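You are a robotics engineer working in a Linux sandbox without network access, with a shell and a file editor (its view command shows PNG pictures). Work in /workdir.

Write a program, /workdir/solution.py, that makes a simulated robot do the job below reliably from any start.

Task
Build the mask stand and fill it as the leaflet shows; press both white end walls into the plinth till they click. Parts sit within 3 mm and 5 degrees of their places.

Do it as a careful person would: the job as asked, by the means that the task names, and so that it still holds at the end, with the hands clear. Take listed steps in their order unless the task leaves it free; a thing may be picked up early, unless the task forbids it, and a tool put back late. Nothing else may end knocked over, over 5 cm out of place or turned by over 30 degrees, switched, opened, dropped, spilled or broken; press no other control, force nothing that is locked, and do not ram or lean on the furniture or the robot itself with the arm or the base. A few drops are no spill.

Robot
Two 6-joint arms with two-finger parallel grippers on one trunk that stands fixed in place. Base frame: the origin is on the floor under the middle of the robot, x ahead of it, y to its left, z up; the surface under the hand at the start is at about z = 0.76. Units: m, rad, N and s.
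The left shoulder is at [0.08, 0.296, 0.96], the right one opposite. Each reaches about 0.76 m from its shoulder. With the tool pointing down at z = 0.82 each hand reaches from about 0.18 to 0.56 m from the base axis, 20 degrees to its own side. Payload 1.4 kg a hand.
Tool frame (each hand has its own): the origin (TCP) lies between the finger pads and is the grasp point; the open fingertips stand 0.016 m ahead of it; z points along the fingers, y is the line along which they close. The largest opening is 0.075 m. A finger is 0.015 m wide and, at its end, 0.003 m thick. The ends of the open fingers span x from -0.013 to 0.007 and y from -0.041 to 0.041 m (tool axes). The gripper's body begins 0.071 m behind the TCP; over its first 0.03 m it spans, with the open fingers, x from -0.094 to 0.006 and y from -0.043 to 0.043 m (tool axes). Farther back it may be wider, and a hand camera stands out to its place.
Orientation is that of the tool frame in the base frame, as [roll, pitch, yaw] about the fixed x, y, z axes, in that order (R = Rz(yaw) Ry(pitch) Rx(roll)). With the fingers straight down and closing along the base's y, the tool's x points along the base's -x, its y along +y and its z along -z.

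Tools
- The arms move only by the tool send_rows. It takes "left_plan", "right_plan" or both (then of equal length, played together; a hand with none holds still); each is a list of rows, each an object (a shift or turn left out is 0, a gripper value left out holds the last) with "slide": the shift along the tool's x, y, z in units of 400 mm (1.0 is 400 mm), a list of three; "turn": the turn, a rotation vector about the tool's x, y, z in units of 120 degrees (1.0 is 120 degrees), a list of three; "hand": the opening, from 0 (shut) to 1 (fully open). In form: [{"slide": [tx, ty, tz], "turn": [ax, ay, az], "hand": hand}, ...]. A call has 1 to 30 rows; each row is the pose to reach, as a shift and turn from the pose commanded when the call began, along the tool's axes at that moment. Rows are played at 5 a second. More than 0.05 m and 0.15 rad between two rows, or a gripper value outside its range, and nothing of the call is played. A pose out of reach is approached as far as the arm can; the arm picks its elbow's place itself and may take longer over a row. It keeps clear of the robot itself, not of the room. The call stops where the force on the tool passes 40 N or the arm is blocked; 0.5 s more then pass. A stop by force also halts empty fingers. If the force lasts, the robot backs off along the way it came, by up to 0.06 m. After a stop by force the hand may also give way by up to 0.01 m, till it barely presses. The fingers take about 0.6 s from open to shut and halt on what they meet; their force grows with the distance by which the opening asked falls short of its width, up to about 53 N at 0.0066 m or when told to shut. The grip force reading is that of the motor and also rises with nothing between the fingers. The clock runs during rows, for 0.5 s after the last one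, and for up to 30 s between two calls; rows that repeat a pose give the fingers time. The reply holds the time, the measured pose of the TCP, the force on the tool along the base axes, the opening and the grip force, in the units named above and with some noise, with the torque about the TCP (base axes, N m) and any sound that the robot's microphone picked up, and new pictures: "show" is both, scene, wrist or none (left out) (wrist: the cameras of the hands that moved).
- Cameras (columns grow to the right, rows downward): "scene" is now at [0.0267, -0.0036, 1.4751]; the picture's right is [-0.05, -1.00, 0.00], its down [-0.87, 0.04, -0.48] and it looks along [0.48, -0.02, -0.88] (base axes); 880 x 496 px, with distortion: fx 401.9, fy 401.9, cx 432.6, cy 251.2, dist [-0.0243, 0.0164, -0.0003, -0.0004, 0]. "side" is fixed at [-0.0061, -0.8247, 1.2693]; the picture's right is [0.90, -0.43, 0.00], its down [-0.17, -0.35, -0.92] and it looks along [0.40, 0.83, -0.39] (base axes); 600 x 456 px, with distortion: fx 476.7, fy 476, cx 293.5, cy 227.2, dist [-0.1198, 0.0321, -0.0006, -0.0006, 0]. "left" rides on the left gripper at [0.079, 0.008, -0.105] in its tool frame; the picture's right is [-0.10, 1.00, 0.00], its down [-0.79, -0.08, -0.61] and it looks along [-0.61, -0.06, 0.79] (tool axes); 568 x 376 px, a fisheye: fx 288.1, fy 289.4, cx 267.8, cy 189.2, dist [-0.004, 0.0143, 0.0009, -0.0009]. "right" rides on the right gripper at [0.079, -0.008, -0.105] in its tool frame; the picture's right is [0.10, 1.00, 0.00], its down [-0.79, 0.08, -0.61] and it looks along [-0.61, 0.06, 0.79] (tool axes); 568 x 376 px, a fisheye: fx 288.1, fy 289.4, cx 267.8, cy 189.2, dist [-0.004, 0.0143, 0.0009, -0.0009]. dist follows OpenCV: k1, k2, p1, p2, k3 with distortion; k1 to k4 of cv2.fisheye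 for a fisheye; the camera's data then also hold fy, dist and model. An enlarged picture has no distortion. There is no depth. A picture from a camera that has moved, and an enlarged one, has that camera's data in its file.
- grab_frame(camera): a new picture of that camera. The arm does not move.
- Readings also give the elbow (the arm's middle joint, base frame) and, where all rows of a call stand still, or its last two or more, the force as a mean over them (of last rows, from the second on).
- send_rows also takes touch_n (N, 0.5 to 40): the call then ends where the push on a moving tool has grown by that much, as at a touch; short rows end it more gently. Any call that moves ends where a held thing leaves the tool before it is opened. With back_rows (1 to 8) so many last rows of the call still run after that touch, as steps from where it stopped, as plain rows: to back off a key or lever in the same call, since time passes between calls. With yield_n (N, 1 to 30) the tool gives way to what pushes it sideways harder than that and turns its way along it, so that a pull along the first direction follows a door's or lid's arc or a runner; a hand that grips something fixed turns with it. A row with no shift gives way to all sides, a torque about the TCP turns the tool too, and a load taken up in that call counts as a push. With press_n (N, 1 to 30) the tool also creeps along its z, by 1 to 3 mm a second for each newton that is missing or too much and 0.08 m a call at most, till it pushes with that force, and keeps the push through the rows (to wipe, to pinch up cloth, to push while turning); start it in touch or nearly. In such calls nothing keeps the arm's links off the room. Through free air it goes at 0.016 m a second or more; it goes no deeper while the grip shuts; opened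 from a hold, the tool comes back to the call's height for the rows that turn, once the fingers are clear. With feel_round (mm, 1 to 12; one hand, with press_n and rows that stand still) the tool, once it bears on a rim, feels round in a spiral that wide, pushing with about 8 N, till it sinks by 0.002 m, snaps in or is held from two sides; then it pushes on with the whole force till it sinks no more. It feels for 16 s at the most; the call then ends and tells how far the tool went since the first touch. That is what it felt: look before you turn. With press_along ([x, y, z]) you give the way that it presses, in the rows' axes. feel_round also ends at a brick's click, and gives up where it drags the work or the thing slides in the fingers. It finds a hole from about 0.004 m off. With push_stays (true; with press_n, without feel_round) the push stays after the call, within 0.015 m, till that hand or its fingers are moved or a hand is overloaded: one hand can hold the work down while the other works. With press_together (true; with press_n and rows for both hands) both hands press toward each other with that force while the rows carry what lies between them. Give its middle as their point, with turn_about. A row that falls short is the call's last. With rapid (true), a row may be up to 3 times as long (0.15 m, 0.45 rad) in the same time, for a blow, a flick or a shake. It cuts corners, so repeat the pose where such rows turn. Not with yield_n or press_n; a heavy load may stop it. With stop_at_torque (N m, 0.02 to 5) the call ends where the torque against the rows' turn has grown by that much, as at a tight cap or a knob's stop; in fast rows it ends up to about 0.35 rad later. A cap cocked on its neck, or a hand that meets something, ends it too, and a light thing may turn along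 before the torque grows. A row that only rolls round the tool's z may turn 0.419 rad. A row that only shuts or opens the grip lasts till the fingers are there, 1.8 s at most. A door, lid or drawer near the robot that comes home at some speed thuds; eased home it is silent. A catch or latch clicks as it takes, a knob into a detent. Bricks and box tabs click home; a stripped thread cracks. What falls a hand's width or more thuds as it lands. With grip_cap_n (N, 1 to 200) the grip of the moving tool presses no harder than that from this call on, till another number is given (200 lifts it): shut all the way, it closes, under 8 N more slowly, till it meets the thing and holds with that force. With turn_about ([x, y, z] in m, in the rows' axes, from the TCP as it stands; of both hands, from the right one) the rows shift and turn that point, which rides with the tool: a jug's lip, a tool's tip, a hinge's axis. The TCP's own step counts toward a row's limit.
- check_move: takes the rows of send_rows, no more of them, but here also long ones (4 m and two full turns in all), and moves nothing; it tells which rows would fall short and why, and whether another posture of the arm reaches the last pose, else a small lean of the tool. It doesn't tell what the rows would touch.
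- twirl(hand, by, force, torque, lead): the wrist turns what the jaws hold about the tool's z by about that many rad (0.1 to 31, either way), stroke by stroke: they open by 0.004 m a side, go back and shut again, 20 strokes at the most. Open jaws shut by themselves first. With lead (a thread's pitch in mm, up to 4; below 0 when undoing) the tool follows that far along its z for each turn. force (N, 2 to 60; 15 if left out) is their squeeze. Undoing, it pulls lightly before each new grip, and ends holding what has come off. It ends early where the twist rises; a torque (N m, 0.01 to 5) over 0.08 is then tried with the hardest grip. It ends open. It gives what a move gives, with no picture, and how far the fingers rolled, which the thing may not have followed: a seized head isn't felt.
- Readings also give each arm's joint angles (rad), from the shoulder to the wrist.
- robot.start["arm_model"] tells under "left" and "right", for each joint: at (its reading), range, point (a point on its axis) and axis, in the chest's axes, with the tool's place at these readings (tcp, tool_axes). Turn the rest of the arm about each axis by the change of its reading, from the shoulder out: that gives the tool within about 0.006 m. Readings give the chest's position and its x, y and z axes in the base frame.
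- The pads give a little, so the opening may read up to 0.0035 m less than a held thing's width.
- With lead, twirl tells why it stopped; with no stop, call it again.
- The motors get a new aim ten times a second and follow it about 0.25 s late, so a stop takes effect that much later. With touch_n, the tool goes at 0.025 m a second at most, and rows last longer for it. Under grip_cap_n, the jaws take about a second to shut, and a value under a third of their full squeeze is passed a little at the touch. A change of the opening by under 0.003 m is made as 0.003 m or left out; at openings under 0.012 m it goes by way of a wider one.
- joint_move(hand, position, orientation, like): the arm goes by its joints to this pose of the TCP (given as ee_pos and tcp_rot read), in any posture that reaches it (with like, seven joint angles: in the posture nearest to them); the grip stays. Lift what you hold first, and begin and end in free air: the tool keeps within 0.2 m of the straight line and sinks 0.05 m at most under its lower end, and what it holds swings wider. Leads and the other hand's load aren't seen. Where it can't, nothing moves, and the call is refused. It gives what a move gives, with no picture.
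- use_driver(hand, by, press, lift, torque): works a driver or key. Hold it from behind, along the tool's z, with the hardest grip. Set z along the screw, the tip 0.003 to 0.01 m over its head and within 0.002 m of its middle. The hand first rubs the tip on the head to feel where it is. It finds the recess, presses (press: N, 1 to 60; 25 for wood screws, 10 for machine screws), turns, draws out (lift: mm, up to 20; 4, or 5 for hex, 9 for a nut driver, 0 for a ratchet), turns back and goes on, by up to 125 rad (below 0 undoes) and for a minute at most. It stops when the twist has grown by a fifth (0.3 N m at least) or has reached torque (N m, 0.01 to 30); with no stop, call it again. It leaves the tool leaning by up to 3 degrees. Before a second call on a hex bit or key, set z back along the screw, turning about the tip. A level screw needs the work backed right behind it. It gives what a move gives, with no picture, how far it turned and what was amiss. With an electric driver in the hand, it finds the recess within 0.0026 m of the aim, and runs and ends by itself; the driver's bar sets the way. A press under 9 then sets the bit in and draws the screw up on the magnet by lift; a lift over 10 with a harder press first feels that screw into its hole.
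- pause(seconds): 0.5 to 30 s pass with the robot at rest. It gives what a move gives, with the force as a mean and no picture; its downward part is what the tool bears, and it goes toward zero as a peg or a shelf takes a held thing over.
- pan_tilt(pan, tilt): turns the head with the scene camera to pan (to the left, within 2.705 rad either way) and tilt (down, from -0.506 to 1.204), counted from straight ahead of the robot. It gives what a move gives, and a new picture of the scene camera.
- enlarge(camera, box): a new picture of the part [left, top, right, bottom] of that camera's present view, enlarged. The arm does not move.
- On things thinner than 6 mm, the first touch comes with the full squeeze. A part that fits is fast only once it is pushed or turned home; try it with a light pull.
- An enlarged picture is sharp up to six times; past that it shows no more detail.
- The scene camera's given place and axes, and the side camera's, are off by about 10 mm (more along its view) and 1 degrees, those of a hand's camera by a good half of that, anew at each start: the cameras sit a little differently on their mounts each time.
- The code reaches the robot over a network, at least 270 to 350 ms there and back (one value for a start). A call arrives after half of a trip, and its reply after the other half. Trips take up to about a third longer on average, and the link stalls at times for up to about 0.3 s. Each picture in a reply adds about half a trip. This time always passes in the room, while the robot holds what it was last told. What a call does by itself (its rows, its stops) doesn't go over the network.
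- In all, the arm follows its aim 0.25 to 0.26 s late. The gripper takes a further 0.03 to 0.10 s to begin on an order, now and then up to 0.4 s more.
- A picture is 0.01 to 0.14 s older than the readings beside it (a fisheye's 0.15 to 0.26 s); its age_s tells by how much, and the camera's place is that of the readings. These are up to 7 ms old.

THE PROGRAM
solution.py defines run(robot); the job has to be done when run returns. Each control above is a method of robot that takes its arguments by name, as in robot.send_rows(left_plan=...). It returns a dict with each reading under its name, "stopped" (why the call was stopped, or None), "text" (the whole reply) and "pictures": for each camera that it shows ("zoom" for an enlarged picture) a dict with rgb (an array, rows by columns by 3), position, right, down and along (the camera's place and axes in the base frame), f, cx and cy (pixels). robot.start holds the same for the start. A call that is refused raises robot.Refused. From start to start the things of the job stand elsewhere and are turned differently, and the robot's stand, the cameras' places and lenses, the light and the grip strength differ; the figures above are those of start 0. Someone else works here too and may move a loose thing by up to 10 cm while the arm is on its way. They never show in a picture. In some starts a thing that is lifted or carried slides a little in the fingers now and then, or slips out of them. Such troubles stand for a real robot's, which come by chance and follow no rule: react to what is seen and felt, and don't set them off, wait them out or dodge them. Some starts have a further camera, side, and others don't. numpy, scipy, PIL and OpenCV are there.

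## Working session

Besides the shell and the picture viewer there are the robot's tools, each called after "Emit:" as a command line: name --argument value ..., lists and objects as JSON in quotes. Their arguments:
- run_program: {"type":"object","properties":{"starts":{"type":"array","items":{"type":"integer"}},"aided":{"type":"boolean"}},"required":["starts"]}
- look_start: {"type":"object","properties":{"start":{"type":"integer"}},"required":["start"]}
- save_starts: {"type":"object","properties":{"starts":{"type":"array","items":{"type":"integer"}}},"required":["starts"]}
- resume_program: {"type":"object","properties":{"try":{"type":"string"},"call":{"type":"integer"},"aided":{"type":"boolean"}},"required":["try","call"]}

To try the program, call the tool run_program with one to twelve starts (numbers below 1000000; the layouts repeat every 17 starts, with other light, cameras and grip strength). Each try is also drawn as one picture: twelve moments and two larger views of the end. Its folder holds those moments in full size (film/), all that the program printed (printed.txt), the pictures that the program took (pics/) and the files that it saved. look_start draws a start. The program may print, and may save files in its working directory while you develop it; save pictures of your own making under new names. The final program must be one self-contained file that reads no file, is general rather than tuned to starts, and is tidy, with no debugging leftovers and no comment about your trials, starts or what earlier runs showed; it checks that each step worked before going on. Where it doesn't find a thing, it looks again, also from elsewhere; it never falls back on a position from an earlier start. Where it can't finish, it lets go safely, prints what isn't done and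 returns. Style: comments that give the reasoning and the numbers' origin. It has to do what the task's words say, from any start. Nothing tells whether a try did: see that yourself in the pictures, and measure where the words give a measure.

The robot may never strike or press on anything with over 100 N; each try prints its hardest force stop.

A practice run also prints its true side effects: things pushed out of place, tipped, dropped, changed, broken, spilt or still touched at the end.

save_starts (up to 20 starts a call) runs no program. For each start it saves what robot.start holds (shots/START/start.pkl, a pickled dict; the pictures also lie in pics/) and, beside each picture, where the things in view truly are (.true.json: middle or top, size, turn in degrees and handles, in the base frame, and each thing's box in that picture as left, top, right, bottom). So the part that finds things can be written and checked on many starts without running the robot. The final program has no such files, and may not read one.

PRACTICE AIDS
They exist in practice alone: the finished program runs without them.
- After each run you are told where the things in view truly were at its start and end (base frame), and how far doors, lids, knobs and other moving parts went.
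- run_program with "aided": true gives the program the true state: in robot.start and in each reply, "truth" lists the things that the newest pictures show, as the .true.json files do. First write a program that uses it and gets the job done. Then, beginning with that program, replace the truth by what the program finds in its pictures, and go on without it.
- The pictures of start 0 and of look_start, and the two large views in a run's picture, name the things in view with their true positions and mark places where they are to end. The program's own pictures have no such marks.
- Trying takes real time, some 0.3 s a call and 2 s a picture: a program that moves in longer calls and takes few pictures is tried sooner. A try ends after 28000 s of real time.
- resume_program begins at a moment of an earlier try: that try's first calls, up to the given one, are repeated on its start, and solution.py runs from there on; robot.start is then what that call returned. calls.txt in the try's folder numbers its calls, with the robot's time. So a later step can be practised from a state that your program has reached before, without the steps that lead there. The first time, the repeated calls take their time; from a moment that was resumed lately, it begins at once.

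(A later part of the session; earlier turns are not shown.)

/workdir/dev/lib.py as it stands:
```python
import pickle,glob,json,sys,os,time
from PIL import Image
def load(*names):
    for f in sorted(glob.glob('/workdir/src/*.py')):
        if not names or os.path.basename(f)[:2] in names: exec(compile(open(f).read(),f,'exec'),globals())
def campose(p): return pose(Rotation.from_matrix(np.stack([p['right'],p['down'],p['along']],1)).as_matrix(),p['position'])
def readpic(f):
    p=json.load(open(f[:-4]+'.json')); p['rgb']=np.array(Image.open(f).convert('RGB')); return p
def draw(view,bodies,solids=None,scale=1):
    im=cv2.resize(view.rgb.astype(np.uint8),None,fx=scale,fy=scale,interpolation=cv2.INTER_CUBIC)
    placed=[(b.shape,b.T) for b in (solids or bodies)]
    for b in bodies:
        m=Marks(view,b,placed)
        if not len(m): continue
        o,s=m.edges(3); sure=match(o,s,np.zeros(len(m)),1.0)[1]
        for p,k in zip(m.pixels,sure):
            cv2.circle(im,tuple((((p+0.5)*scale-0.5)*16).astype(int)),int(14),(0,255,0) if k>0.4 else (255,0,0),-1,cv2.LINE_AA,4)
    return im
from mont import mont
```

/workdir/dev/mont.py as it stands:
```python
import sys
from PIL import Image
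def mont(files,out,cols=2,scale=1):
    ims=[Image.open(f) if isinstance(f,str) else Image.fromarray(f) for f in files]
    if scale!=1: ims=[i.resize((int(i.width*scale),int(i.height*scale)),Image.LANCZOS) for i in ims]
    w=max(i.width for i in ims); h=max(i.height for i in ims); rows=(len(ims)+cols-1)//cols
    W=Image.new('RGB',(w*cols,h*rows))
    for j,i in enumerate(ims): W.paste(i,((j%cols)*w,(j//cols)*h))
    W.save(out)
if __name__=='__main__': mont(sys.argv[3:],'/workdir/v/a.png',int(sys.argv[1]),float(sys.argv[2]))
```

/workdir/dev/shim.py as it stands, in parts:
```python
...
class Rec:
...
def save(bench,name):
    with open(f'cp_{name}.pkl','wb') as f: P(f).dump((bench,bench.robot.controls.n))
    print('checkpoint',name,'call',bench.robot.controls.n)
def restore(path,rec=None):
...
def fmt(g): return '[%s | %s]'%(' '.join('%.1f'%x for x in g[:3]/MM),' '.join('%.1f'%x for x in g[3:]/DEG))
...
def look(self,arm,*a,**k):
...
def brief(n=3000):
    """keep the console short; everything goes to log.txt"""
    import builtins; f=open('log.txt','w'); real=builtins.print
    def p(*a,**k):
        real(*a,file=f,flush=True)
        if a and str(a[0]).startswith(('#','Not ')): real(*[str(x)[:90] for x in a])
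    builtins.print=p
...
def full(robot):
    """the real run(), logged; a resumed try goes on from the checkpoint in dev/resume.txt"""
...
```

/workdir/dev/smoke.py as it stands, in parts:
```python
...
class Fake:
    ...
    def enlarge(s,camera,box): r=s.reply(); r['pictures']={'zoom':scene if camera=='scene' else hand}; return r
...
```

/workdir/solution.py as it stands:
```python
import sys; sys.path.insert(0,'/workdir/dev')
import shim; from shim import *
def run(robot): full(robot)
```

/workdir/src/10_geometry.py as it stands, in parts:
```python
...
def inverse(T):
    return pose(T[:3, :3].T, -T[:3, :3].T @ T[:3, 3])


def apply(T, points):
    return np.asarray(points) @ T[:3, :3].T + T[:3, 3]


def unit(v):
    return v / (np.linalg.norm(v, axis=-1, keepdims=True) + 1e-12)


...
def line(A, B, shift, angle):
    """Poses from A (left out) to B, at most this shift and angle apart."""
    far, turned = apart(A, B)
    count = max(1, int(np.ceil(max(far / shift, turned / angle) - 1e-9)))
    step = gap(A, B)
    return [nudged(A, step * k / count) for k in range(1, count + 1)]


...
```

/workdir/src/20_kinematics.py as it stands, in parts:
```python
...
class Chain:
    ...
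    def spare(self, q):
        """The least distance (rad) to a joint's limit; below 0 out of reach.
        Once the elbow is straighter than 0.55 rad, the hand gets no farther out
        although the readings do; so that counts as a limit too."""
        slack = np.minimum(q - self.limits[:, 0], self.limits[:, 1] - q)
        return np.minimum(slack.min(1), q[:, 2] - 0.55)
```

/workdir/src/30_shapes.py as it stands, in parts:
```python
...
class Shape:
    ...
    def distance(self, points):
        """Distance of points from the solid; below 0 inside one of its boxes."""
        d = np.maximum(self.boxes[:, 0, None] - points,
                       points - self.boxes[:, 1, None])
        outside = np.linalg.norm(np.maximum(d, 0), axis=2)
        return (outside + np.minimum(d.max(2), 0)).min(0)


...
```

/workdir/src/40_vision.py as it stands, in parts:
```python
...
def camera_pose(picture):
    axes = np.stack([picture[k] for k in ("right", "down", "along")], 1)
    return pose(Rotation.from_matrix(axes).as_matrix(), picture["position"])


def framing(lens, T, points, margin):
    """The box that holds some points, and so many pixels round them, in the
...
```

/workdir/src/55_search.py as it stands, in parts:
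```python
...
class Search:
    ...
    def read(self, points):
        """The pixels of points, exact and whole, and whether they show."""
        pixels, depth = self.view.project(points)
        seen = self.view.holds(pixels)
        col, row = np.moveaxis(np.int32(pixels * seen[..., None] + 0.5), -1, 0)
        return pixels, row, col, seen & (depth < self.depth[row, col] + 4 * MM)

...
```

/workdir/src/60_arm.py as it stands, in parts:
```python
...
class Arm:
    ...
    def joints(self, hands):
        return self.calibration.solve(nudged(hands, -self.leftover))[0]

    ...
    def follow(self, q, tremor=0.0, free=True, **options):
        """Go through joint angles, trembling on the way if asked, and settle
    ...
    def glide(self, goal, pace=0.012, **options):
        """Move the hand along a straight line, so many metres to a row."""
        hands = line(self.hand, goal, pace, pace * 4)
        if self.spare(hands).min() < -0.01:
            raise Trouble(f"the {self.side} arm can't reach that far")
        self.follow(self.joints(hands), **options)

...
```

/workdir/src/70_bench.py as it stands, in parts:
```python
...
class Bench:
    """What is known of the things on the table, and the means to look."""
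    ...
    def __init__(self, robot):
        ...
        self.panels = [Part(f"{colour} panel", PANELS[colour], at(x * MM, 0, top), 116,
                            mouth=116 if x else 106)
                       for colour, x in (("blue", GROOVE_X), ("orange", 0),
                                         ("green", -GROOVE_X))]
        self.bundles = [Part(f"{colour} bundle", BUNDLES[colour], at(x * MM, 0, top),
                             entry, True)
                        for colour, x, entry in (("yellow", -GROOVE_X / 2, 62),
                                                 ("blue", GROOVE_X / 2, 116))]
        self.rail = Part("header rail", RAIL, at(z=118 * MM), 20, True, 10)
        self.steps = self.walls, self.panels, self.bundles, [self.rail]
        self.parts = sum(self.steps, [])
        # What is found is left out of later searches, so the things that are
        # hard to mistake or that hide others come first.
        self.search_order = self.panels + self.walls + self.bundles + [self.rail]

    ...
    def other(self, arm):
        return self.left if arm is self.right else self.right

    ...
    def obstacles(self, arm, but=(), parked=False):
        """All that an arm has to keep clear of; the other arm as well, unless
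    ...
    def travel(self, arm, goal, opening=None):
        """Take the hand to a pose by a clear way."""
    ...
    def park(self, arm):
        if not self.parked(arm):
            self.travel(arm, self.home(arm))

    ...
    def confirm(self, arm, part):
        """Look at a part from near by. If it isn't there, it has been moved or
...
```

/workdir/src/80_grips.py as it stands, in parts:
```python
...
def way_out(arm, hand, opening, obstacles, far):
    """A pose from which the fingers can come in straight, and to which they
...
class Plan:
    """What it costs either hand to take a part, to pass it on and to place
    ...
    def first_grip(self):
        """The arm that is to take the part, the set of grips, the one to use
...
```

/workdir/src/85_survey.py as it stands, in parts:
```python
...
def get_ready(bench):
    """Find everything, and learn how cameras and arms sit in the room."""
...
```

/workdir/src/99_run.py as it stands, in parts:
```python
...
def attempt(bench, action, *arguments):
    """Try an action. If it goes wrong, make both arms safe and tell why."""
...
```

View /workdir/v/a.png

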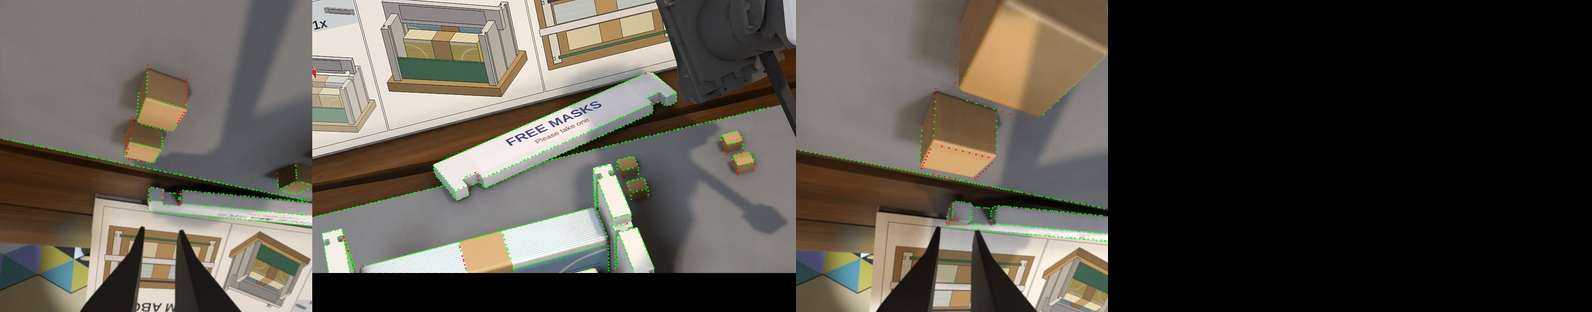

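```bash
cd /workdir/dev; cat > t80.py <<'EOF'
import sys,glob; from shim import *
def cps(run):
    L=open(f'/workdir/runs/{run}/log.txt').read().split('\n')
    return [L[i-1].split()[1] for i,l in enumerate(L) if l.startswith('== t=') and 'header rail' in l]
ims=[]
for run in ['060_start207','060_start212','060_start215','060_start216','060_start203']:
    c=cps(run); print(run,c)
    b=restore(f'/workdir/runs/{run}/cp_{c[min(1,len(c)-1)]}.pkl')
    r=b.rail
    if r.T is None: b=restore(f'/workdir/runs/{run}/cp_{c[0]}.pkl'); r=b.rail
    print(' rail',apply(r.T,r.shape.middle)/MM,'x',r.T[:3,0],'y',r.T[:3,1],'z',r.T[:3,2])
    p=Plan(b,r,0); arm,grips,hold,lean=p.first_grip()
    H=r.T@hold
    print(' ',arm.side,grips.width,hold[:3,3]/MM,'tool z',H[:3,2],'q',arm.joints(H[None])[0],'spare',arm.spare(H[None]))
    # side view in the plane of the finger
    im=np.full((300,420,3),255,np.uint8)
    fw=unit(H[:3,2]*[1,1,0]); 
    def px(P): return np.c_[250+(P-H[:3,3])@fw/MM*1.5, 270-(P[:,2]-.76)/MM*1.5]
    g=np.stack(np.meshgrid(np.arange(420),np.arange(300)),-1).reshape(-1,2)
    for dy,al in ((0.011*np.sign(hold[1,3])*-1,1),):
        P=H[:3,3]*[1,1,0]+np.outer((g[:,0]-250)/1.5*MM,fw)+np.outer(.76+(270-g[:,1])/1.5*MM,Z)+dy*r.T[:3,1]
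        for t,col in ((b.board,(150,150,150)),(b.blocks,(200,150,50)),(r,(0,0,255)),(b.leaflet,(0,200,0))):
            if t.T is None: continue
            ins=t.shape.distance(apply(inverse(t.T),P))<0
            im.reshape(-1,3)[ins]=col
    cv2.polylines(im,[px(apply(H,FINGER_SIDE)).astype(np.int32)],False,(255,0,0),1)
    for bx in np.vstack([HAND_BODY,HAND_CAMERA]):
        C=np.array([[bx[0,0],0,bx[0,2]],[bx[1,0],0,bx[0,2]],[bx[1,0],0,bx[1,2]],[bx[0,0],0,bx[1,2]]])
        cv2.polylines(im,[px(apply(H,C)).astype(np.int32)],True,(0,0,0),1)
    cv2.line(im,(0,270),(420,270),(90,50,0)); cv2.putText(im,run[-3:],(5,20),0,.6,(0,0,0))
    ims.append(im)
ims.append(ims[0]*0+255)
Image.fromarray(np.vstack([np.hstack(ims[:3]),np.hstack(ims[3:])])).save('/workdir/v/a.png')
EOF
python3 t80.py
```

```text
060_start207 ['704']
 rail [620.85 -71.18 766.09] x [ 0.01 -0.01 -1.  ] y [ 0.09  1.   -0.  ] z [ 1.   -0.09  0.01]
plan header rail 5.0
  left 0.012400000000000001 [-12.28 111.8   -4.23] tool z [ 0.54 -0.05 -0.84] q [0.47 1.16 0.89 0.57 1.76 0.27] spare [0.34]
060_start212 ['504', '520', '540', '560', '581', '599']
 rail [ 651.91 -273.52  766.54] x [-0.01 -0.   -1.  ] y [ 0.09  1.   -0.01] z [ 1.   -0.09 -0.01]
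plan header rail 5.8
  right 0.012400000000000001 [ -11.57 -111.8    -4.89] tool z [ 0.66 -0.06 -0.75] q [-0.15  0.96  1.37  0.12  1.51 -0.03] spare [0.82]
060_start215 ['600', '616', '636', '656', '674', '694']
 rail [ 712.96 -182.48  771.35] x [-0.14 -0.   -0.99] y [-0.22  0.98  0.03] z [ 0.97  0.22 -0.13]
plan header rail 6.3
  right 0.012400000000000001 [ -10.07 -111.8    -6.3 ] tool z [ 0.7   0.18 -0.69] q [-0.04  1.24  0.83  0.28  1.35 -0.18] spare [0.28]
060_start216 ['678', '706', '716', '726']
 rail [ 610.46 -218.81  787.63] x [ 0.01 -0.01 -1.  ] y [ 0.09  1.   -0.01] z [ 1.   -0.09  0.01]
plan header rail 4.4
  right 0.012400000000000001 [ -12.43 -111.8    -3.91] tool z [ 0.35 -0.04 -0.94] q [-0.05  0.97  1.14  0.66  1.62  0.06] spare [0.59]
060_start203 ['541', '552']
 rail [ 568.78 -137.44  766.21] x [ 0.02  0.01 -1.  ] y [0.15 0.99 0.01] z [ 0.99 -0.15  0.02]
plan header rail 4.5
  right 0.044 [-11.24 -15.72  22.  ] tool z [ 0.08  0.41 -0.91] q [0.05 1.25 0.83 1.11 1.11 1.74] spare [0.28]
```

View /workdir/v/a.png

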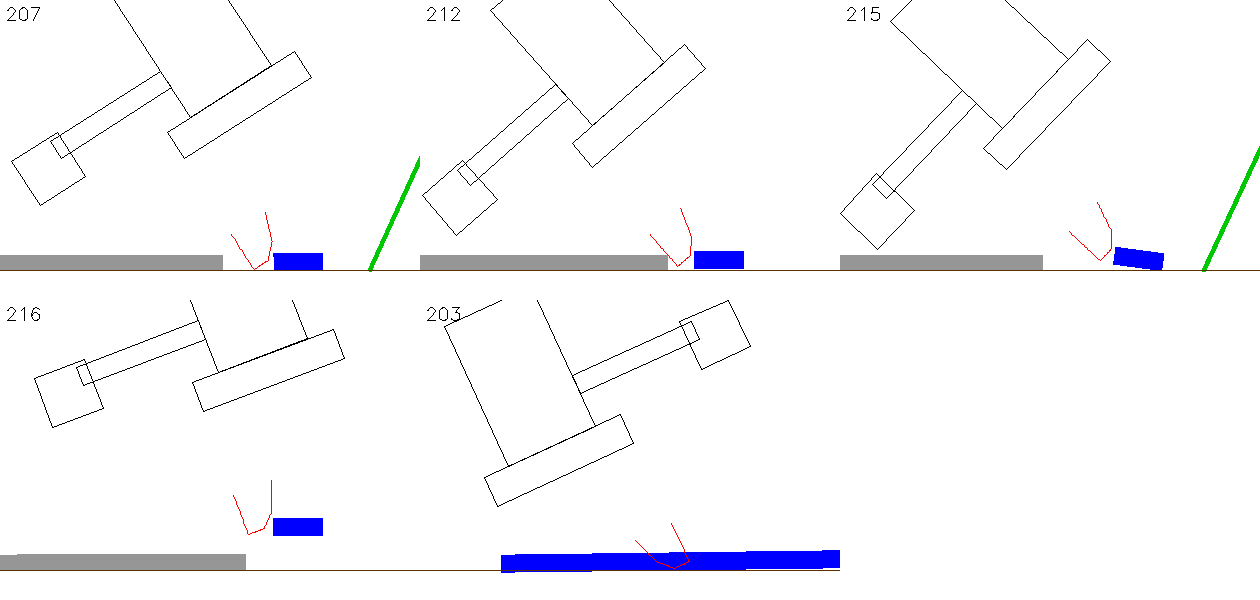

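```bash
cd /workdir/runs/060_start216; awk '/header rail.\]/{f=1} f' log.txt | grep -v "^[0-9]" | cut -c1-190 | head -48; cat /workdir/dev/x2.py
```

```text
== t=1713 ['header rail']
plan header rail 5.0
  [683] look r d[-1.8 1.9 2.2 | -0.4 1.4 -0.3] all:623/0.94 headerr:278/0.99 views 264/0.97 359/0.92  0.4s
  [685] look r d[-2.8 -0.7 -0.4 | -0.4 0.1 -0.8] all:244/0.95 headerr:151/0.92 views 244/0.95  0.2s
floor [ 7.59  2.33 12.37]
floor [9.09 3.01 8.2 ]
floor [6.06 1.87 2.02]
  [696] look r d[-2.4 0.3 1.9 | 0.5 -0.8 0.8] all:976/0.78 headerr:344/0.56 views 131/0.59 57/0.49 156/0.57  grip[7.1 -1.8 0.4 | -2.3 -1.9 -1.4] sd[0.3 0.8 0.3 | 0.1 0.2 0.1] 1.5s
  [699] look r d[-2.5 4.4 2.1 | 0.2 -0.7 0.2] all:910/0.81 headerr:278/0.60 views 110/0.75 40/1.00 128/0.34  grip[9.4 1.1 -5.2 | -3.0 0.2 1.4] sd[0.4 1.3 0.3 | 0.2 0.4 0.3] 1.5s
trouble the header rail slid in the fingers
checkpoint 706 call 706
== t=1798 ['header rail']
plan header rail 4.5
  [712] look r d[-1.9 0.8 2.3 | -0.1 -0.0 -0.1] all:957/0.76 headerr:485/0.65 views 350/0.60 607/0.86  1.2s
trouble the header rail is not where it was
checkpoint 716 call 716
== t=1836 ['header rail']
cand header rail 105 0.73 70 0.91 [ 613.52 -220.81  760.02] 0.99
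cand header rail 107 0.93 110 0.89 [ 607.92 -221.01  765.8 ] 0.01
plan header rail 4.7
  [722] look r d[-3.0 0.3 2.2 | -0.3 -0.5 -0.3] all:967/0.69 headerr:483/0.47 views 352/0.66 615/0.70  1.2s
trouble the header rail is not where it was
checkpoint 726 call 726
== t=1874 ['header rail']
cand header rail 99 0.72 76 0.89 [ 616.93 -128.16  759.96] 0.99
cand header rail 102 0.94 106 0.92 [ 611.42 -127.1   766.  ] 0.00
plan header rail 4.8
  [733] look r d[-0.3 0.8 1.8 | 0.1 0.8 -0.0] all:966/0.91 headerr:446/0.96 views 446/0.87 520/0.95  0.5s
  [735] look r d[0.4 -0.5 -2.7 | 0.4 1.8 0.6] all:327/0.91 headerr:176/0.94 views 327/0.91  0.3s
floor [9.05 0.37 9.54]
floor [5.02 0.63 1.89]
floor [6.72 0.44 1.61]
  [747] look r d[-0.3 -0.1 0.7 | -0.3 -0.8 -0.3] all:992/0.92 headerr:482/0.94 views 152/0.93 252/0.98 78/0.79  grip[-0.2 1.5 -15.0 | 4.0 0.3 -0.1] sd[0.2 0.1 0.2 | 0.1 0.1 0.1] 1.7s
handover right [ 0.31 -0.07  1.  ] [0.23 0.88 0.42] [ 0.  0. 32.]
  [752] look r d[0.2 -1.1 -0.1 | -0.1 -0.3 -0.1] all:2816/0.87 headerr:546/0.94 views 150/0.91 244/0.95 152/0.97  grip[0.9 -1.3 1.2 | -0.4 -0.8 0.2] sd[0.1 0.1 0.1 | 0.1 0.1 0.0] 2.3s
  [756] look l d[-0.9 0.7 -0.9 | -0.1 -0.3 -0.0] all:2077/0.88 headerr:461/0.96 views 814/0.91 1263/0.86  0.8s
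  [758] look l d[0.4 -0.1 0.4 | 0.1 0.2 0.1] all:818/0.94 headerr:222/0.97 views 818/0.94  0.5s
  [766] look l d[-0.3 -0.6 -0.5 | 0.1 0.1 -0.1] all:2634/0.87 headerr:588/0.93 views 160/0.91 224/0.93 204/0.93  grip[0.2 -0.3 -1.7 | -0.7 -0.5 -0.2] sd[0.1 0.1 0.1 | 0.1 0.0 0.0] 1.5s
drop 0
  [771] look l d[-0.0 0.3 0.1 | 0.1 -0.0 -0.2] all:3304/0.87 plinth:273/0.92 headerr:475/0.91 views 161/0.94 239/0.94 75/0.77  grip[0.2 0.9 0.8 | 0.1 0.6 -0.0] sd[0.1 0.1 0.1 | 0.1 0.1 0.0] 
  [775] look l d[-0.2 -0.0 0.3 | -0.0 -0.0 0.0] all:3334/0.86 plinth:291/0.88 headerr:489/0.91 views 161/0.91 251/0.94 77/0.78  grip[-0.0 -0.0 -0.1 | -0.0 0.0 0.0] sd[0.1 0.1 0.1 | 0.1 0.1 0
  [776] heard: pop
dip [-0.36  0.19 -9.28 -0.43  0.19 -9.07]
  [781] look l d[-0.2 -0.2 -0.4 | -0.1 -0.0 0.0] all:3204/0.85 plinth:315/0.89 headerr:472/0.91 views 162/0.96 244/0.93 66/0.74  grip[-0.1 0.1 -0.3 | -0.1 -0.0 -0.0] sd[0.1 0.1 0.1 | 0.1 0.1
in [-0.18  0.15 -9.45 -0.52  0.15 -8.89]
seat header rail 630 0.94 [-0.12  0.12  0.55  0.2  -0.53  0.08]
  [792] look l d[0.1 0.4 -0.5 | -0.1 0.1 -0.1] all:2121/0.87 plinth:250/0.90 leftwal:280/0.88 views 1017/0.85 1104/0.88  1.0s
touch left [ -0. -28. 130.] [ 0. -0. -1.] [ 0.64 -0.9   1.44]
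import sys; sys.path.insert(0,'/workdir/dev')
import shim; from shim import *
def run(robot):
    brief(); rec=Rec(robot); b=Bench(rec); get_ready(b); attempt(b,survey)
    def tr(p):
        return [(t['tilt'],t['centre']) for t in rec.truth or [] if t['name'].startswith(p.name.split()[0]) and 'bundle' in t['name']]
    for p in b.bundles:
        for k in range(3):
            if p.T is None or p.T[2,2]>.7: break
            save(b,'%03d'%rec.n); print('== t=%.0f'%rec.last['time']); attempt(b,make_stroke,p); b.board_view(); print('#',k,tr(p))
```

```bash
cd /workdir/dev; cat > x4.py <<'EOF'
import sys; sys.path.insert(0,'/workdir/dev')
import shim; from shim import *
def run(robot):
    brief(); rec=Rec(robot); b=Bench(rec); get_ready(b); attempt(b,survey)
    r=b.rail
    def tr(): return [(t.get('tilt'),t['centre']) for t in rec.truth or [] if 'rail' in t['name']]
    print('# side','side' in robot.start['pictures'],tr(),apply(r.T,r.shape.middle)/MM,'plinth',b.plinth.T[:3,3]/MM,[t['centre'] for t in rec.truth if 'plinth' in t['name']])
    arm,grips,hold,lean=Plan(b,r,0).first_grip()
    b.park(b.other(arm)); opening=grips.width+2*grips.play
    b.travel(arm,way_out(arm,r.T@hold,opening,b.obstacles(arm),.065),opening); b.confirm(arm,r)
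    arm.glide(at(z=.016)@r.T@hold,.008); b.look(arm,[r]); arm.glide(at(z=.016)@r.T@hold)
    print('# hold',hold[:3,3]/MM,(r.T@hold)[:3,2])
    def shot(name):
        ims=[rec.enlarge(camera=arm.side,box=[215,110,335,190])['pictures']['zoom']['rgb']]
        if 'side' in robot.start['pictures']:
            s=robot.start['pictures']['side']
            ims.append(rec.enlarge(camera='side',box=framing(s,camera_pose(s),(r.T@hold)[None,:3,3],20))['pictures']['zoom']['rgb'])
        Image.fromarray(np.hstack([cv2.resize(i,(i.shape[1]*400//i.shape[0],400)) for i in ims])).save(name+'.jpg')
    shot('s16')
    T0=r.T
    for h in (11,7,3,-2):
        arm.follow(arm.joints(line(arm.hand,at(z=h*MM)@T0@hold,.002,.01)),tremor=1.5,free=False)
        g=gap(T0@hold,arm.hand); b.look(arm,[r]); shot('s%02d'%h)
        print('# h',h,fmt(g),fmt(gap(r.T@hold,arm.hand)),'rail',gap(T0,r.T)[:3]/MM); print(tr())
    arm.glide(at(z=.05)@arm.hand)
EOF
cp x4.py ../solution.py; python3 -c "
for L in (11,12,3,8): print(L,[s for s in range(1900,1960) if s%17==L])"
```

```text
11 [1915, 1932, 1949]
12 [1916, 1933, 1950]
3 [1907, 1924, 1941, 1958]
8 [1912, 1929, 1946]
```

Emit:
run_program --starts '[1915,1932,1916,1933,1907,1912]' --aided true

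```text
start 1915: the program ran to its end; ended at 151 s after 45 calls; force stops 0; side effects: none; picture: runs/061_start1915/film.png
truly, at the start (base frame, m): green panel middle [0.4, 0.167, 0.794], turned -90.0 degrees; orange panel middle [0.455, 0.167, 0.8], turned -90.0 degrees; blue panel middle [0.51, 0.167, 0.806], turned -90.0 degrees; yellow mask bundle middle [0.576, 0.219, 0.813], turned 97.0 degrees; blue mask bundle middle [0.637, 0.165, 0.817], turned -90.0 degrees; header rail middle [0.697, -0.185, 0.773], turned 106.0 degrees; grooved end wall middle [0.455, -0.26, 0.836], turned -90.0 degrees; grooved end wall middle [0.455, -0.345, 0.836], turned -90.0 degrees; mask stand plinth middle [0.475, -0.08, 0.782], turned -90.0 degrees; grey parts board middle [0.515, -0.07, 0.773], turned -90.0 degrees; wet wipe pack middle [0.434, 0.438, 0.785], turned -40.0 degrees; travel wipe sachet middle [0.453, 0.488, 0.815], turned -78.0 degrees
truly, at the end (base frame, m): green panel middle [0.4, 0.167, 0.794], turned -90.0 degrees; orange panel middle [0.455, 0.167, 0.8], turned -90.0 degrees; blue panel middle [0.51, 0.167, 0.806], turned -90.0 degrees; yellow mask bundle middle [0.576, 0.219, 0.813], turned 97.0 degrees; blue mask bundle middle [0.637, 0.165, 0.817], turned -90.0 degrees; header rail middle [0.697, -0.185, 0.773], turned 105.0 degrees; grooved end wall middle [0.455, -0.26, 0.836], turned -90.0 degrees; grooved end wall middle [0.455, -0.345, 0.836], turned -90.0 degrees; grey parts board middle [0.515, -0.07, 0.773], turned -90.0 degrees; mask stand leaflet middle [0.847, -0.133, 0.893], turned -88.0 degrees; mask stand plinth middle [0.475, -0.08, 0.782], turned -90.0 degrees; travel wipe sachet middle [0.453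, 0.488, 0.815], turned -78.0 degrees; wet wipe pack middle [0.434, 0.438, 0.785], turned -40.0 degrees; wet wipe pack middle [0.514, 0.509, 0.785], turned -37.0 degrees; travel wipe sachet middle [0.383, 0.616, 0.766], turned -126.0 degrees; wet wipe pack middle [0.602, 0.459, 0.836], turned -7.0 degrees
truly, parts that move: kitchen scale tare button slides from 0 (shut) to 2 (open) mm: -0 at the start, -0 to -0 on the way, -0 at the end
# side True [(98, [0.697, -0.185, 0.773])] [ 687.34 -186.57  772.31] plinth [461.91 -85.6  770.53] []
# hold [-10.91 111.8   -5.57] [ 0.6   0.21 -0.77]
# h 11 [1.2 0.6 14.4 | 0.1 -0.3 0.2] [-0.7 1.6 15.0 | -0.2 -0.4 0.2] rail [ 1.2   0.22 -0.29]
# h 7 [3.0 0.9 14.4 | 0.3 -0.8 0.1] [1.8 0.2 14.1 | 0.3 -0.8 0.4] rail [ 1.38  0.48 -0.49]
# h 3 [7.1 2.1 12.5 | 0.7 -1.7 0.2] [5.6 0.9 13.1 | 0.5 -1.8 0.2] rail [ 1.74  0.52 -0.43]
# h -2 [10.0 3.6 12.3 | 0.8 -2.8 0.2] [8.0 2.5 12.3 | 0.6 -2.8 0.2] rail [ 2.7   0.52 -0.18]

start 1932: the program ran to its end; ended at 148 s after 44 calls; force stops 0; side effects: none; picture: runs/061_start1932/film.png
truly, at the start (base frame, m): green panel middle [0.4, 0.168, 0.794], turned -90.0 degrees; orange panel middle [0.455, 0.168, 0.8], turned -90.0 degrees; blue panel middle [0.51, 0.168, 0.806], turned -90.0 degrees; yellow mask bundle middle [0.576, 0.219, 0.813], turned 97.0 degrees; blue mask bundle middle [0.637, 0.165, 0.817], turned -90.0 degrees; header rail middle [0.698, -0.184, 0.773], turned 106.0 degrees; grooved end wall middle [0.455, -0.26, 0.836], turned -90.0 degrees; grooved end wall middle [0.455, -0.345, 0.836], turned -90.0 degrees; mask stand plinth middle [0.475, -0.08, 0.782], turned -90.0 degrees; wet wipe pack middle [0.434, 0.438, 0.785], turned -40.0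 degrees; grey parts board middle [0.515, -0.07, 0.773], turned -90.0 degrees; travel wipe sachet middle [0.453, 0.488, 0.815], turned -78.0 degrees
truly, at the end (base frame, m): green panel middle [0.4, 0.168, 0.794], turned -90.0 degrees; orange panel middle [0.455, 0.168, 0.8], turned -90.0 degrees; blue panel middle [0.51, 0.168, 0.806], turned -90.0 degrees; yellow mask bundle middle [0.576, 0.219, 0.813], turned 97.0 degrees; blue mask bundle middle [0.637, 0.165, 0.817], turned -90.0 degrees; header rail middle [0.701, -0.184, 0.773], turned 102.0 degrees; grooved end wall middle [0.455, -0.26, 0.836], turned -90.0 degrees; grooved end wall middle [0.455, -0.345, 0.836], turned -90.0 degrees; grey parts board middle [0.515, -0.07, 0.773], turned -90.0 degrees; mask stand plinth middle [0.475, -0.08, 0.782], turned -90.0 degrees; mask stand leaflet middle [0.847, -0.133, 0.893], turned -88.0 degrees; travel wipe sachet middle [0.453, 0.488, 0.815], turned -78.0 degrees; wet wipe pack middle [0.434, 0.438, 0.785], turned -40.0 degrees; wet wipe pack middle [0.514, 0.509, 0.785], turned -37.0 degrees; travel wipe sachet middle [0.383, 0.616, 0.766], turned -126.0 degrees; wet wipe pack middle [0.602, 0.459, 0.836], turned -7.0 degrees
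truly, parts that move: kitchen scale tare button slides from 0 (shut) to 2 (open) mm: -0 at the start, -0 to -0 on the way, -0 at the end
# side True [(98, [0.698, -0.184, 0.773])] [ 701.39 -185.26  772.37] plinth [476.97 -81.72 770.54] []
# hold [-10.91 111.8   -5.57] [ 0.61  0.2  -0.77]
# h 11 [0.3 0.0 11.0 | 0.0 -0.2 0.2] [2.8 1.8 9.1 | 0.8 -0.9 1.2] rail [-0.85  0.16 -0.73]
# h 7 [-0.3 -1.2 7.4 | 0.0 -0.0 -0.2] [-35.8 -11.7 7.0 | 2.2 -7.6 8.3] rail [17.4   8.68  3.36]
# h 3 [2.5 0.1 4.5 | 0.2 -0.6 0.0] [-9.5 -8.7 8.4 | 1.1 -0.1 2.8] rail [15.81  4.52 -2.59]
# h -2 [4.3 0.0 -0.1 | -0.0 -0.9 -0.2] [-16.0 -6.4 0.7 | -0.2 -1.7 0.8] rail [14.27  4.09 -2.14]

start 1916: the program ran to its end; ended at 153 s after 46 calls; force stops 0; side effects: none; picture: runs/061_start1916/film.png
truly, at the start (base frame, m): green panel middle [0.3, 0.217, 0.794], turned -90.0 degrees; orange panel middle [0.355, 0.217, 0.8], turned -90.0 degrees; blue panel middle [0.41, 0.217, 0.806], turned -90.0 degrees; yellow mask bundle middle [0.612, 0.021, 0.784], turned -91.0 degrees; blue mask bundle middle [0.499, 0.218, 0.817], turned -111.0 degrees; header rail middle [0.607, -0.221, 0.766], turned 85.0 degrees; grooved end wall middle [0.355, -0.21, 0.836], turned -90.0 degrees; grooved end wall middle [0.355, -0.295, 0.836], turned -90.0 degrees; mask stand plinth middle [0.375, -0.03, 0.782], turned -90.0 degrees; travel wipe sachet middle [0.353, 0.538, 0.815], turned -78.0 degrees; wet wipe pack middle [0.334, 0.488, 0.785], turned -40.0 degrees; grey parts board middle [0.415, -0.02, 0.773], turned -90.0 degrees; wet wipe pack middle [0.414, 0.559, 0.785], turned -37.0 degrees; travel wipe sachet middle [0.283, 0.666, 0.766], turned -126.0 degrees; travel wipe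 sachet middle [0.303, 0.697, 0.778], turned -114.0 degrees; wet wipe pack middle [0.502, 0.509, 0.836], turned -7.0 degrees
truly, at the end (base frame, m): green panel middle [0.3, 0.217, 0.794], turned -90.0 degrees; orange panel middle [0.355, 0.217, 0.8], turned -90.0 degrees; blue panel middle [0.41, 0.217, 0.806], turned -90.0 degrees; yellow mask bundle middle [0.613, 0.021, 0.781], turned -91.0 degrees; blue mask bundle middle [0.499, 0.218, 0.817], turned -111.0 degrees; header rail middle [0.613, -0.218, 0.766], turned 82.0 degrees; grooved end wall middle [0.355, -0.21, 0.836], turned -90.0 degrees; grooved end wall middle [0.355, -0.295, 0.836], turned -90.0 degrees; mask stand leaflet middle [0.748, -0.006, 0.893], turned -91.0 degrees; grey parts board middle [0.415, -0.02, 0.773], turned -90.0 degrees; travel wipe sachet middle [0.353, 0.538, 0.815], turned -78.0 degrees; wet wipe pack middle [0.502, 0.509, 0.836], turned -7.0 degrees; wet wipe pack middle [0.334, 0.488, 0.785], turned -40.0 degrees; mask stand plinth middle [0.375, -0.03, 0.782], turned -90.0 degrees; wet wipe pack middle [0.414, 0.559, 0.785], turned -37.0 degrees; wet wipe pack middle [0.592, 0.565, 0.876], turned -88.0 degrees
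truly, parts that move: kitchen scale tare button slides from 0 (shut) to 2 (open) mm: -0 at the start, -0 to -0 on the way, -0 at the end
# side True [(90, [0.607, -0.221, 0.766])] [ 598.75 -224.71  765.94] plinth [366.02 -33.77 770.55] []
# hold [-12.36 111.8   -4.2 ] [ 0.51 -0.05 -0.86]
# h 11 [1.7 -0.1 14.0 | 0.1 -0.3 -0.1] [-2.4 -1.3 13.0 | -0.1 -0.5 1.1] rail [1.91 1.19 0.27]
# h 7 [3.1 1.3 12.3 | 0.1 -0.6 -0.0] [-2.8 -0.3 10.6 | -0.4 -1.4 1.1] rail [3.41 1.89 0.21]
# h 3 [4.3 1.7 12.3 | 0.4 -1.1 0.1] [-2.3 -1.5 11.1 | -0.2 -1.6 1.9] rail [3.77 1.15 0.29]
# h -2 [5.7 0.4 13.6 | 0.1 -1.5 -0.3] [-1.0 -0.4 11.5 | -1.1 -2.7 1.1] rail [ 0.62 -0.2   2.97]

start 1933: the program ran to its end; ended at 149 s after 45 calls; force stops 0; side effects: none; picture: runs/061_start1933/film.png
truly, at the start (base frame, m): green panel middle [0.3, 0.217, 0.794], turned -90.0 degrees; orange panel middle [0.355, 0.217, 0.8], turned -90.0 degrees; blue panel middle [0.41, 0.217, 0.806], turned -90.0 degrees; yellow mask bundle middle [0.612, 0.021, 0.784], turned -91.0 degrees; blue mask bundle middle [0.499, 0.218, 0.817], turned -111.0 degrees; header rail middle [0.607, -0.221, 0.766], turned 85.0 degrees; grooved end wall middle [0.355, -0.21, 0.836], turned -90.0 degrees; grooved end wall middle [0.355, -0.295, 0.836], turned -90.0 degrees; mask stand plinth middle [0.375, -0.03, 0.782], turned -90.0 degrees; grey parts board middle [0.415, -0.02, 0.773], turned -90.0 degrees; kitchen scale tare button middle [0.554, -0.555, 0.779], slid to -0.0 (shut 0.0, open 0.002); wet wipe pack middle [0.334, 0.488, 0.785], turned -40.0 degrees; travel wipe sachet middle [0.353, 0.538, 0.815], turned -78.0 degrees; kitchen scale middle [0.64, -0.5, 0.769], turned -90.0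 degrees; packing card middle [0.5, -0.71, 0.76], turned -86.0 degrees; wet wipe pack middle [0.502, 0.509, 0.836], turned -7.0 degrees
truly, at the end (base frame, m): green panel middle [0.3, 0.217, 0.794], turned -90.0 degrees; orange panel middle [0.355, 0.217, 0.8], turned -90.0 degrees; blue panel middle [0.41, 0.217, 0.806], turned -90.0 degrees; yellow mask bundle middle [0.613, 0.021, 0.782], turned -91.0 degrees; blue mask bundle middle [0.499, 0.218, 0.817], turned -111.0 degrees; header rail middle [0.611, -0.218, 0.766], turned 82.0 degrees; grooved end wall middle [0.355, -0.21, 0.836], turned -90.0 degrees; grooved end wall middle [0.355, -0.295, 0.836], turned -90.0 degrees; mask stand leaflet middle [0.747, -0.006, 0.893], turned -91.0 degrees; grey parts board middle [0.415, -0.02, 0.773], turned -90.0 degrees; travel wipe sachet middle [0.353, 0.538, 0.815], turned -78.0 degrees; wet wipe pack middle [0.502, 0.509, 0.836], turned -7.0 degrees; mask stand plinth middle [0.375, -0.03, 0.782], turned -90.0 degrees; wet wipe pack middle [0.334, 0.488, 0.785], turned -40.0 degrees; wet wipe pack middle [0.414, 0.559, 0.785], turned -37.0 degrees; wet wipe pack middle [0.592, 0.565, 0.876], turned -88.0 degrees
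truly, parts that move: kitchen scale tare button slides from 0 (shut) to 2 (open) mm: -0 at the start, -0 to -0 on the way, -0 at the end
# side True [(90, [0.607, -0.221, 0.766])] [ 601.35 -226.47  765.94] plinth [366.23 -38.96 770.53] []
# hold [-12.36 111.8   -4.2 ] [ 0.51 -0.05 -0.86]
# h 11 [0.6 -0.4 11.8 | 0.0 -0.4 -0.1] [-3.4 -2.4 11.0 | 0.7 2.6 2.6] rail [1.64 1.69 0.19]
# h 7 [3.4 1.7 12.4 | 0.3 -0.8 -0.2] [-0.9 -2.2 10.5 | 0.0 1.2 1.4] rail [ 3.05  2.23 -0.3 ]
# h 3 [3.8 0.8 10.2 | 0.1 -1.2 0.0] [-1.5 -0.7 10.0 | -0.7 1.0 1.2] rail [3.44 2.45 0.05]
# h -2 [4.7 0.9 11.0 | -0.0 -1.4 -0.1] [-3.1 -1.3 9.8 | -0.5 1.7 2.0] rail [3.75 2.86 0.66]

start 1907: the program ran to its end; ended at 150 s after 46 calls; force stops 0; side effects: none; picture: runs/061_start1907/film.png
truly, at the start (base frame, m): green panel middle [0.3, 0.267, 0.794], turned -90.0 degrees; orange panel middle [0.355, 0.267, 0.8], turned -90.0 degrees; blue panel middle [0.41, 0.267, 0.806], turned -90.0 degrees; yellow mask bundle middle [0.495, 0.056, 0.813], turned 75.0 degrees; blue mask bundle middle [0.558, 0.324, 0.817], turned -98.0 degrees; header rail middle [0.606, -0.063, 0.766], turned 85.0 degrees; grooved end wall middle [0.355, -0.16, 0.836], turned -90.0 degrees; grooved end wall middle [0.355, -0.245, 0.836], turned -90.0 degrees; mask stand plinth middle [0.375, 0.02, 0.782], turned -90.0 degrees; grey parts board middle [0.415, 0.03, 0.773], turned -90.0 degrees; wet wipe pack middle [0.334, 0.538, 0.785], turned -40.0 degrees; travel wipe sachet middle [0.353, 0.588, 0.815], turned -78.0 degrees; wet wipe pack middle [0.502, 0.559, 0.836], turned -7.0 degrees; wet wipe pack middle [0.414, 0.609, 0.785], turned -37.0 degrees
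truly, at the end (base frame, m): green panel middle [0.3, 0.267, 0.794], turned -90.0 degrees; orange panel middle [0.355, 0.267, 0.8], turned -90.0 degrees; blue panel middle [0.41, 0.267, 0.806], turned -90.0 degrees; yellow mask bundle middle [0.495, 0.056, 0.813], turned 75.0 degrees; blue mask bundle middle [0.558, 0.324, 0.817], turned -98.0 degrees; header rail middle [0.611, -0.06, 0.766], turned 88.0 degrees; grooved end wall middle [0.355, -0.16, 0.836], turned -90.0 degrees; grooved end wall middle [0.355, -0.245, 0.836], turned -90.0 degrees; mask stand leaflet middle [0.744, -0.016, 0.893], turned -93.0 degrees; travel wipe sachet middle [0.353, 0.588, 0.815], turned -78.0 degrees; wet wipe pack middle [0.334, 0.538, 0.785], turned -40.0 degrees; wet wipe pack middle [0.502, 0.559, 0.836], turned -7.0 degrees; grey parts board middle [0.415, 0.03, 0.773], turned -90.0 degrees; mask stand plinth middle [0.375, 0.02, 0.782], turned -90.0 degrees; wet wipe pack middle [0.414, 0.609, 0.785], turned -37.0 degrees; kitchen scale middle [0.64, -0.45, 0.769], turned -90.0 degrees
truly, parts that move: kitchen scale tare button slides from 0 (shut) to 2 (open) mm: -0 at the start, -0 to -0 on the way, -0 at the end
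# side True [(90, [0.606, -0.063, 0.766])] [607.76 -80.42 766.03] plinth [377.83   8.4  770.52] []
# hold [ -12.41 -111.8    -4.  ] [ 0.46 -0.06 -0.89]
# h 11 [-0.1 0.1 10.4 | 0.0 0.1 -0.1] [-0.5 1.0 10.8 | -0.0 -0.1 -0.1] rail [-0.68  0.08  0.07]
# h 7 [0.6 1.0 9.2 | 0.2 -0.2 0.0] [-0.3 0.6 9.2 | -0.0 -0.8 -0.6] rail [-0.69  0.45  0.23]
# h 3 [4.8 1.9 9.2 | 0.5 -1.3 -0.0] [0.7 0.5 9.4 | -0.0 -1.9 -1.9] rail [1.13 1.38 0.5 ]
# h -2 [1.4 0.2 3.0 | 0.1 -0.4 0.0] [-7.8 -1.2 2.9 | -0.2 -1.1 -2.7] rail [2.95 2.51 0.43]

start 1912: the program ran to its end; ended at 148 s after 44 calls; force stops 0; side effects: none; picture: runs/061_start1912/film.png
truly, at the start (base frame, m): green panel middle [0.35, 0.167, 0.794], turned -90.0 degrees; orange panel middle [0.405, 0.167, 0.8], turned -90.0 degrees; blue panel middle [0.46, 0.167, 0.806], turned -90.0 degrees; yellow mask bundle middle [0.54, 0.211, 0.813], turned -91.0 degrees; blue mask bundle middle [0.609, 0.068, 0.817], turned -106.0 degrees; header rail middle [0.653, -0.268, 0.766], turned 87.0 degrees; grooved end wall middle [0.405, -0.26, 0.836], turned -90.0 degrees; grooved end wall middle [0.405, -0.345, 0.836], turned -90.0 degrees; mask stand plinth middle [0.425, -0.08, 0.782], turned -90.0 degrees; travel wipe sachet middle [0.403, 0.488, 0.815], turned -78.0 degrees; wet wipe pack middle [0.384, 0.438, 0.785], turned -40.0 degrees; grey parts board middle [0.465, -0.07, 0.773], turned -90.0 degrees; travel wipe sachet middle [0.333, 0.616, 0.766], turned -126.0 degrees; wet wipe pack middle [0.464, 0.509, 0.785], turned -37.0 degrees; travel wipe sachet middle [0.353, 0.647, 0.778], turned -114.0 degrees; wet wipe pack middle [0.552, 0.459, 0.836], turned -7.0 degrees
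truly, at the end (base frame, m): green panel middle [0.35, 0.167, 0.794], turned -90.0 degrees; orange panel middle [0.405, 0.167, 0.8], turned -90.0 degrees; blue panel middle [0.46, 0.167, 0.806], turned -90.0 degrees; yellow mask bundle middle [0.54, 0.211, 0.813], turned -91.0 degrees; blue mask bundle middle [0.609, 0.068, 0.817], turned -106.0 degrees; header rail middle [0.656, -0.267, 0.766], turned 84.0 degrees; grooved end wall middle [0.405, -0.26, 0.836], turned -90.0 degrees; grooved end wall middle [0.405, -0.345, 0.836], turned -90.0 degrees; mask stand leaflet middle [0.825, -0.136, 0.893], turned -91.0 degrees; grey parts board middle [0.465, -0.07, 0.773], turned -90.0 degrees; travel wipe sachet middle [0.403, 0.488, 0.815], turned -78.0 degrees; mask stand plinth middle [0.425, -0.08, 0.782], turned -90.0 degrees; wet wipe pack middle [0.384, 0.438, 0.785], turned -40.0 degrees; wet wipe pack middle [0.464, 0.509, 0.785], turned -37.0 degrees; wet wipe pack middle [0.552, 0.459, 0.836], turned -7.0 degrees; travel wipe sachet middle [0.333, 0.616, 0.766], turned -126.0 degrees
truly, parts that move: kitchen scale tare button slides from 0 (shut) to 2 (open) mm: -0 at the start, -0 to -0 on the way, -0 at the end
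# side True [(90, [0.653, -0.268, 0.766])] [ 651.17 -281.94  765.93] plinth [426.91 -88.45 770.53] []
# hold [-12.06 111.8   -4.48] [ 0.58 -0.07 -0.81]
# h 11 [-0.3 -1.1 13.0 | -0.0 0.2 -0.0] [0.5 -0.8 13.3 | 0.1 0.0 0.2] rail [ 0.16  0.08 -0.13]
# h 7 [0.8 -0.3 7.5 | 0.0 -0.2 -0.1] [-0.2 -0.4 7.4 | -0.0 -0.2 0.2] rail [-0.48  0.2   0.16]
# h 3 [1.6 0.0 5.4 | 0.0 -0.3 0.0] [-1.7 -1.2 4.8 | -0.0 -0.6 1.8] rail [0.2  0.68 0.29]
# h -2 [1.5 0.2 2.3 | 0.2 -0.4 -0.3] [-3.6 -0.4 1.5 | 0.1 -0.9 2.8] rail [1.74 1.   0.18]
```

```bash
cd /workdir; python3 dev/mont.py 2 0.6 runs/061_start1915/s16.jpg runs/061_start1915/s03.jpg runs/061_start1916/s16.jpg runs/061_start1916/s03.jpg runs/061_start1912/s16.jpg runs/061_start1912/s-2.jpg runs/061_start1932/s16.jpg runs/061_start1932/s-2.jpg
```

```text
(no output)
```

View /workdir/v/a.png

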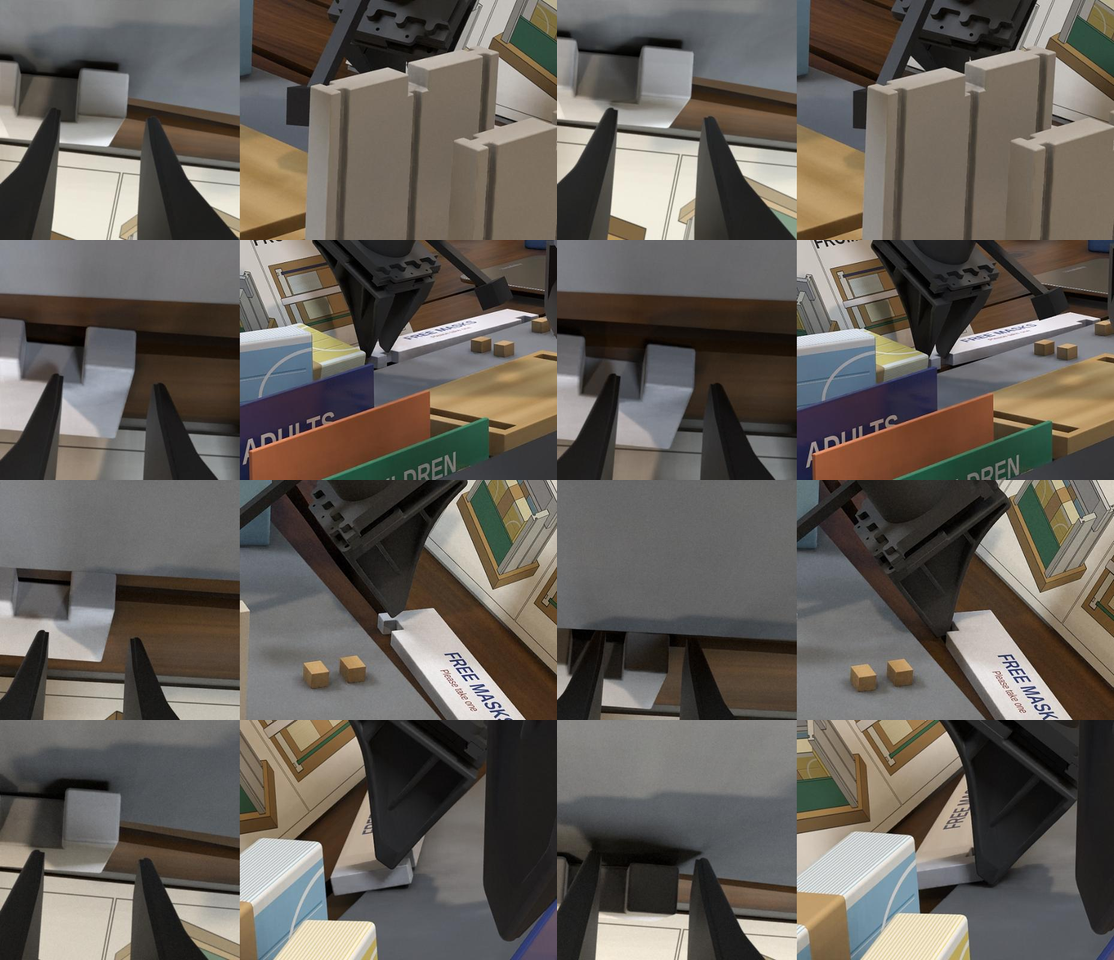

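```bash
cd /workdir; python3 - <<'EOF'
from PIL import Image
import glob
rows=[]
for s in (1916,1933,1907):
    ims=[Image.open(f'runs/061_start{s}/{n}.jpg') for n in ('s16','s07','s-2')]
    print(ims[0].size)
    W=ims[0].size[0]
    x0=W-527
    rows.append([i.crop((x0+150,120,x0+370,270)).resize((440,300),Image.LANCZOS) for i in ims])
o=Image.new('RGB',(1320,900))
for r,row in enumerate(rows):
    for c,i in enumerate(row): o.paste(i,(440*c,300*r))
o.save('v/a.png')
EOF
```

```text
(929, 400)
(929, 400)
(929, 400)
```

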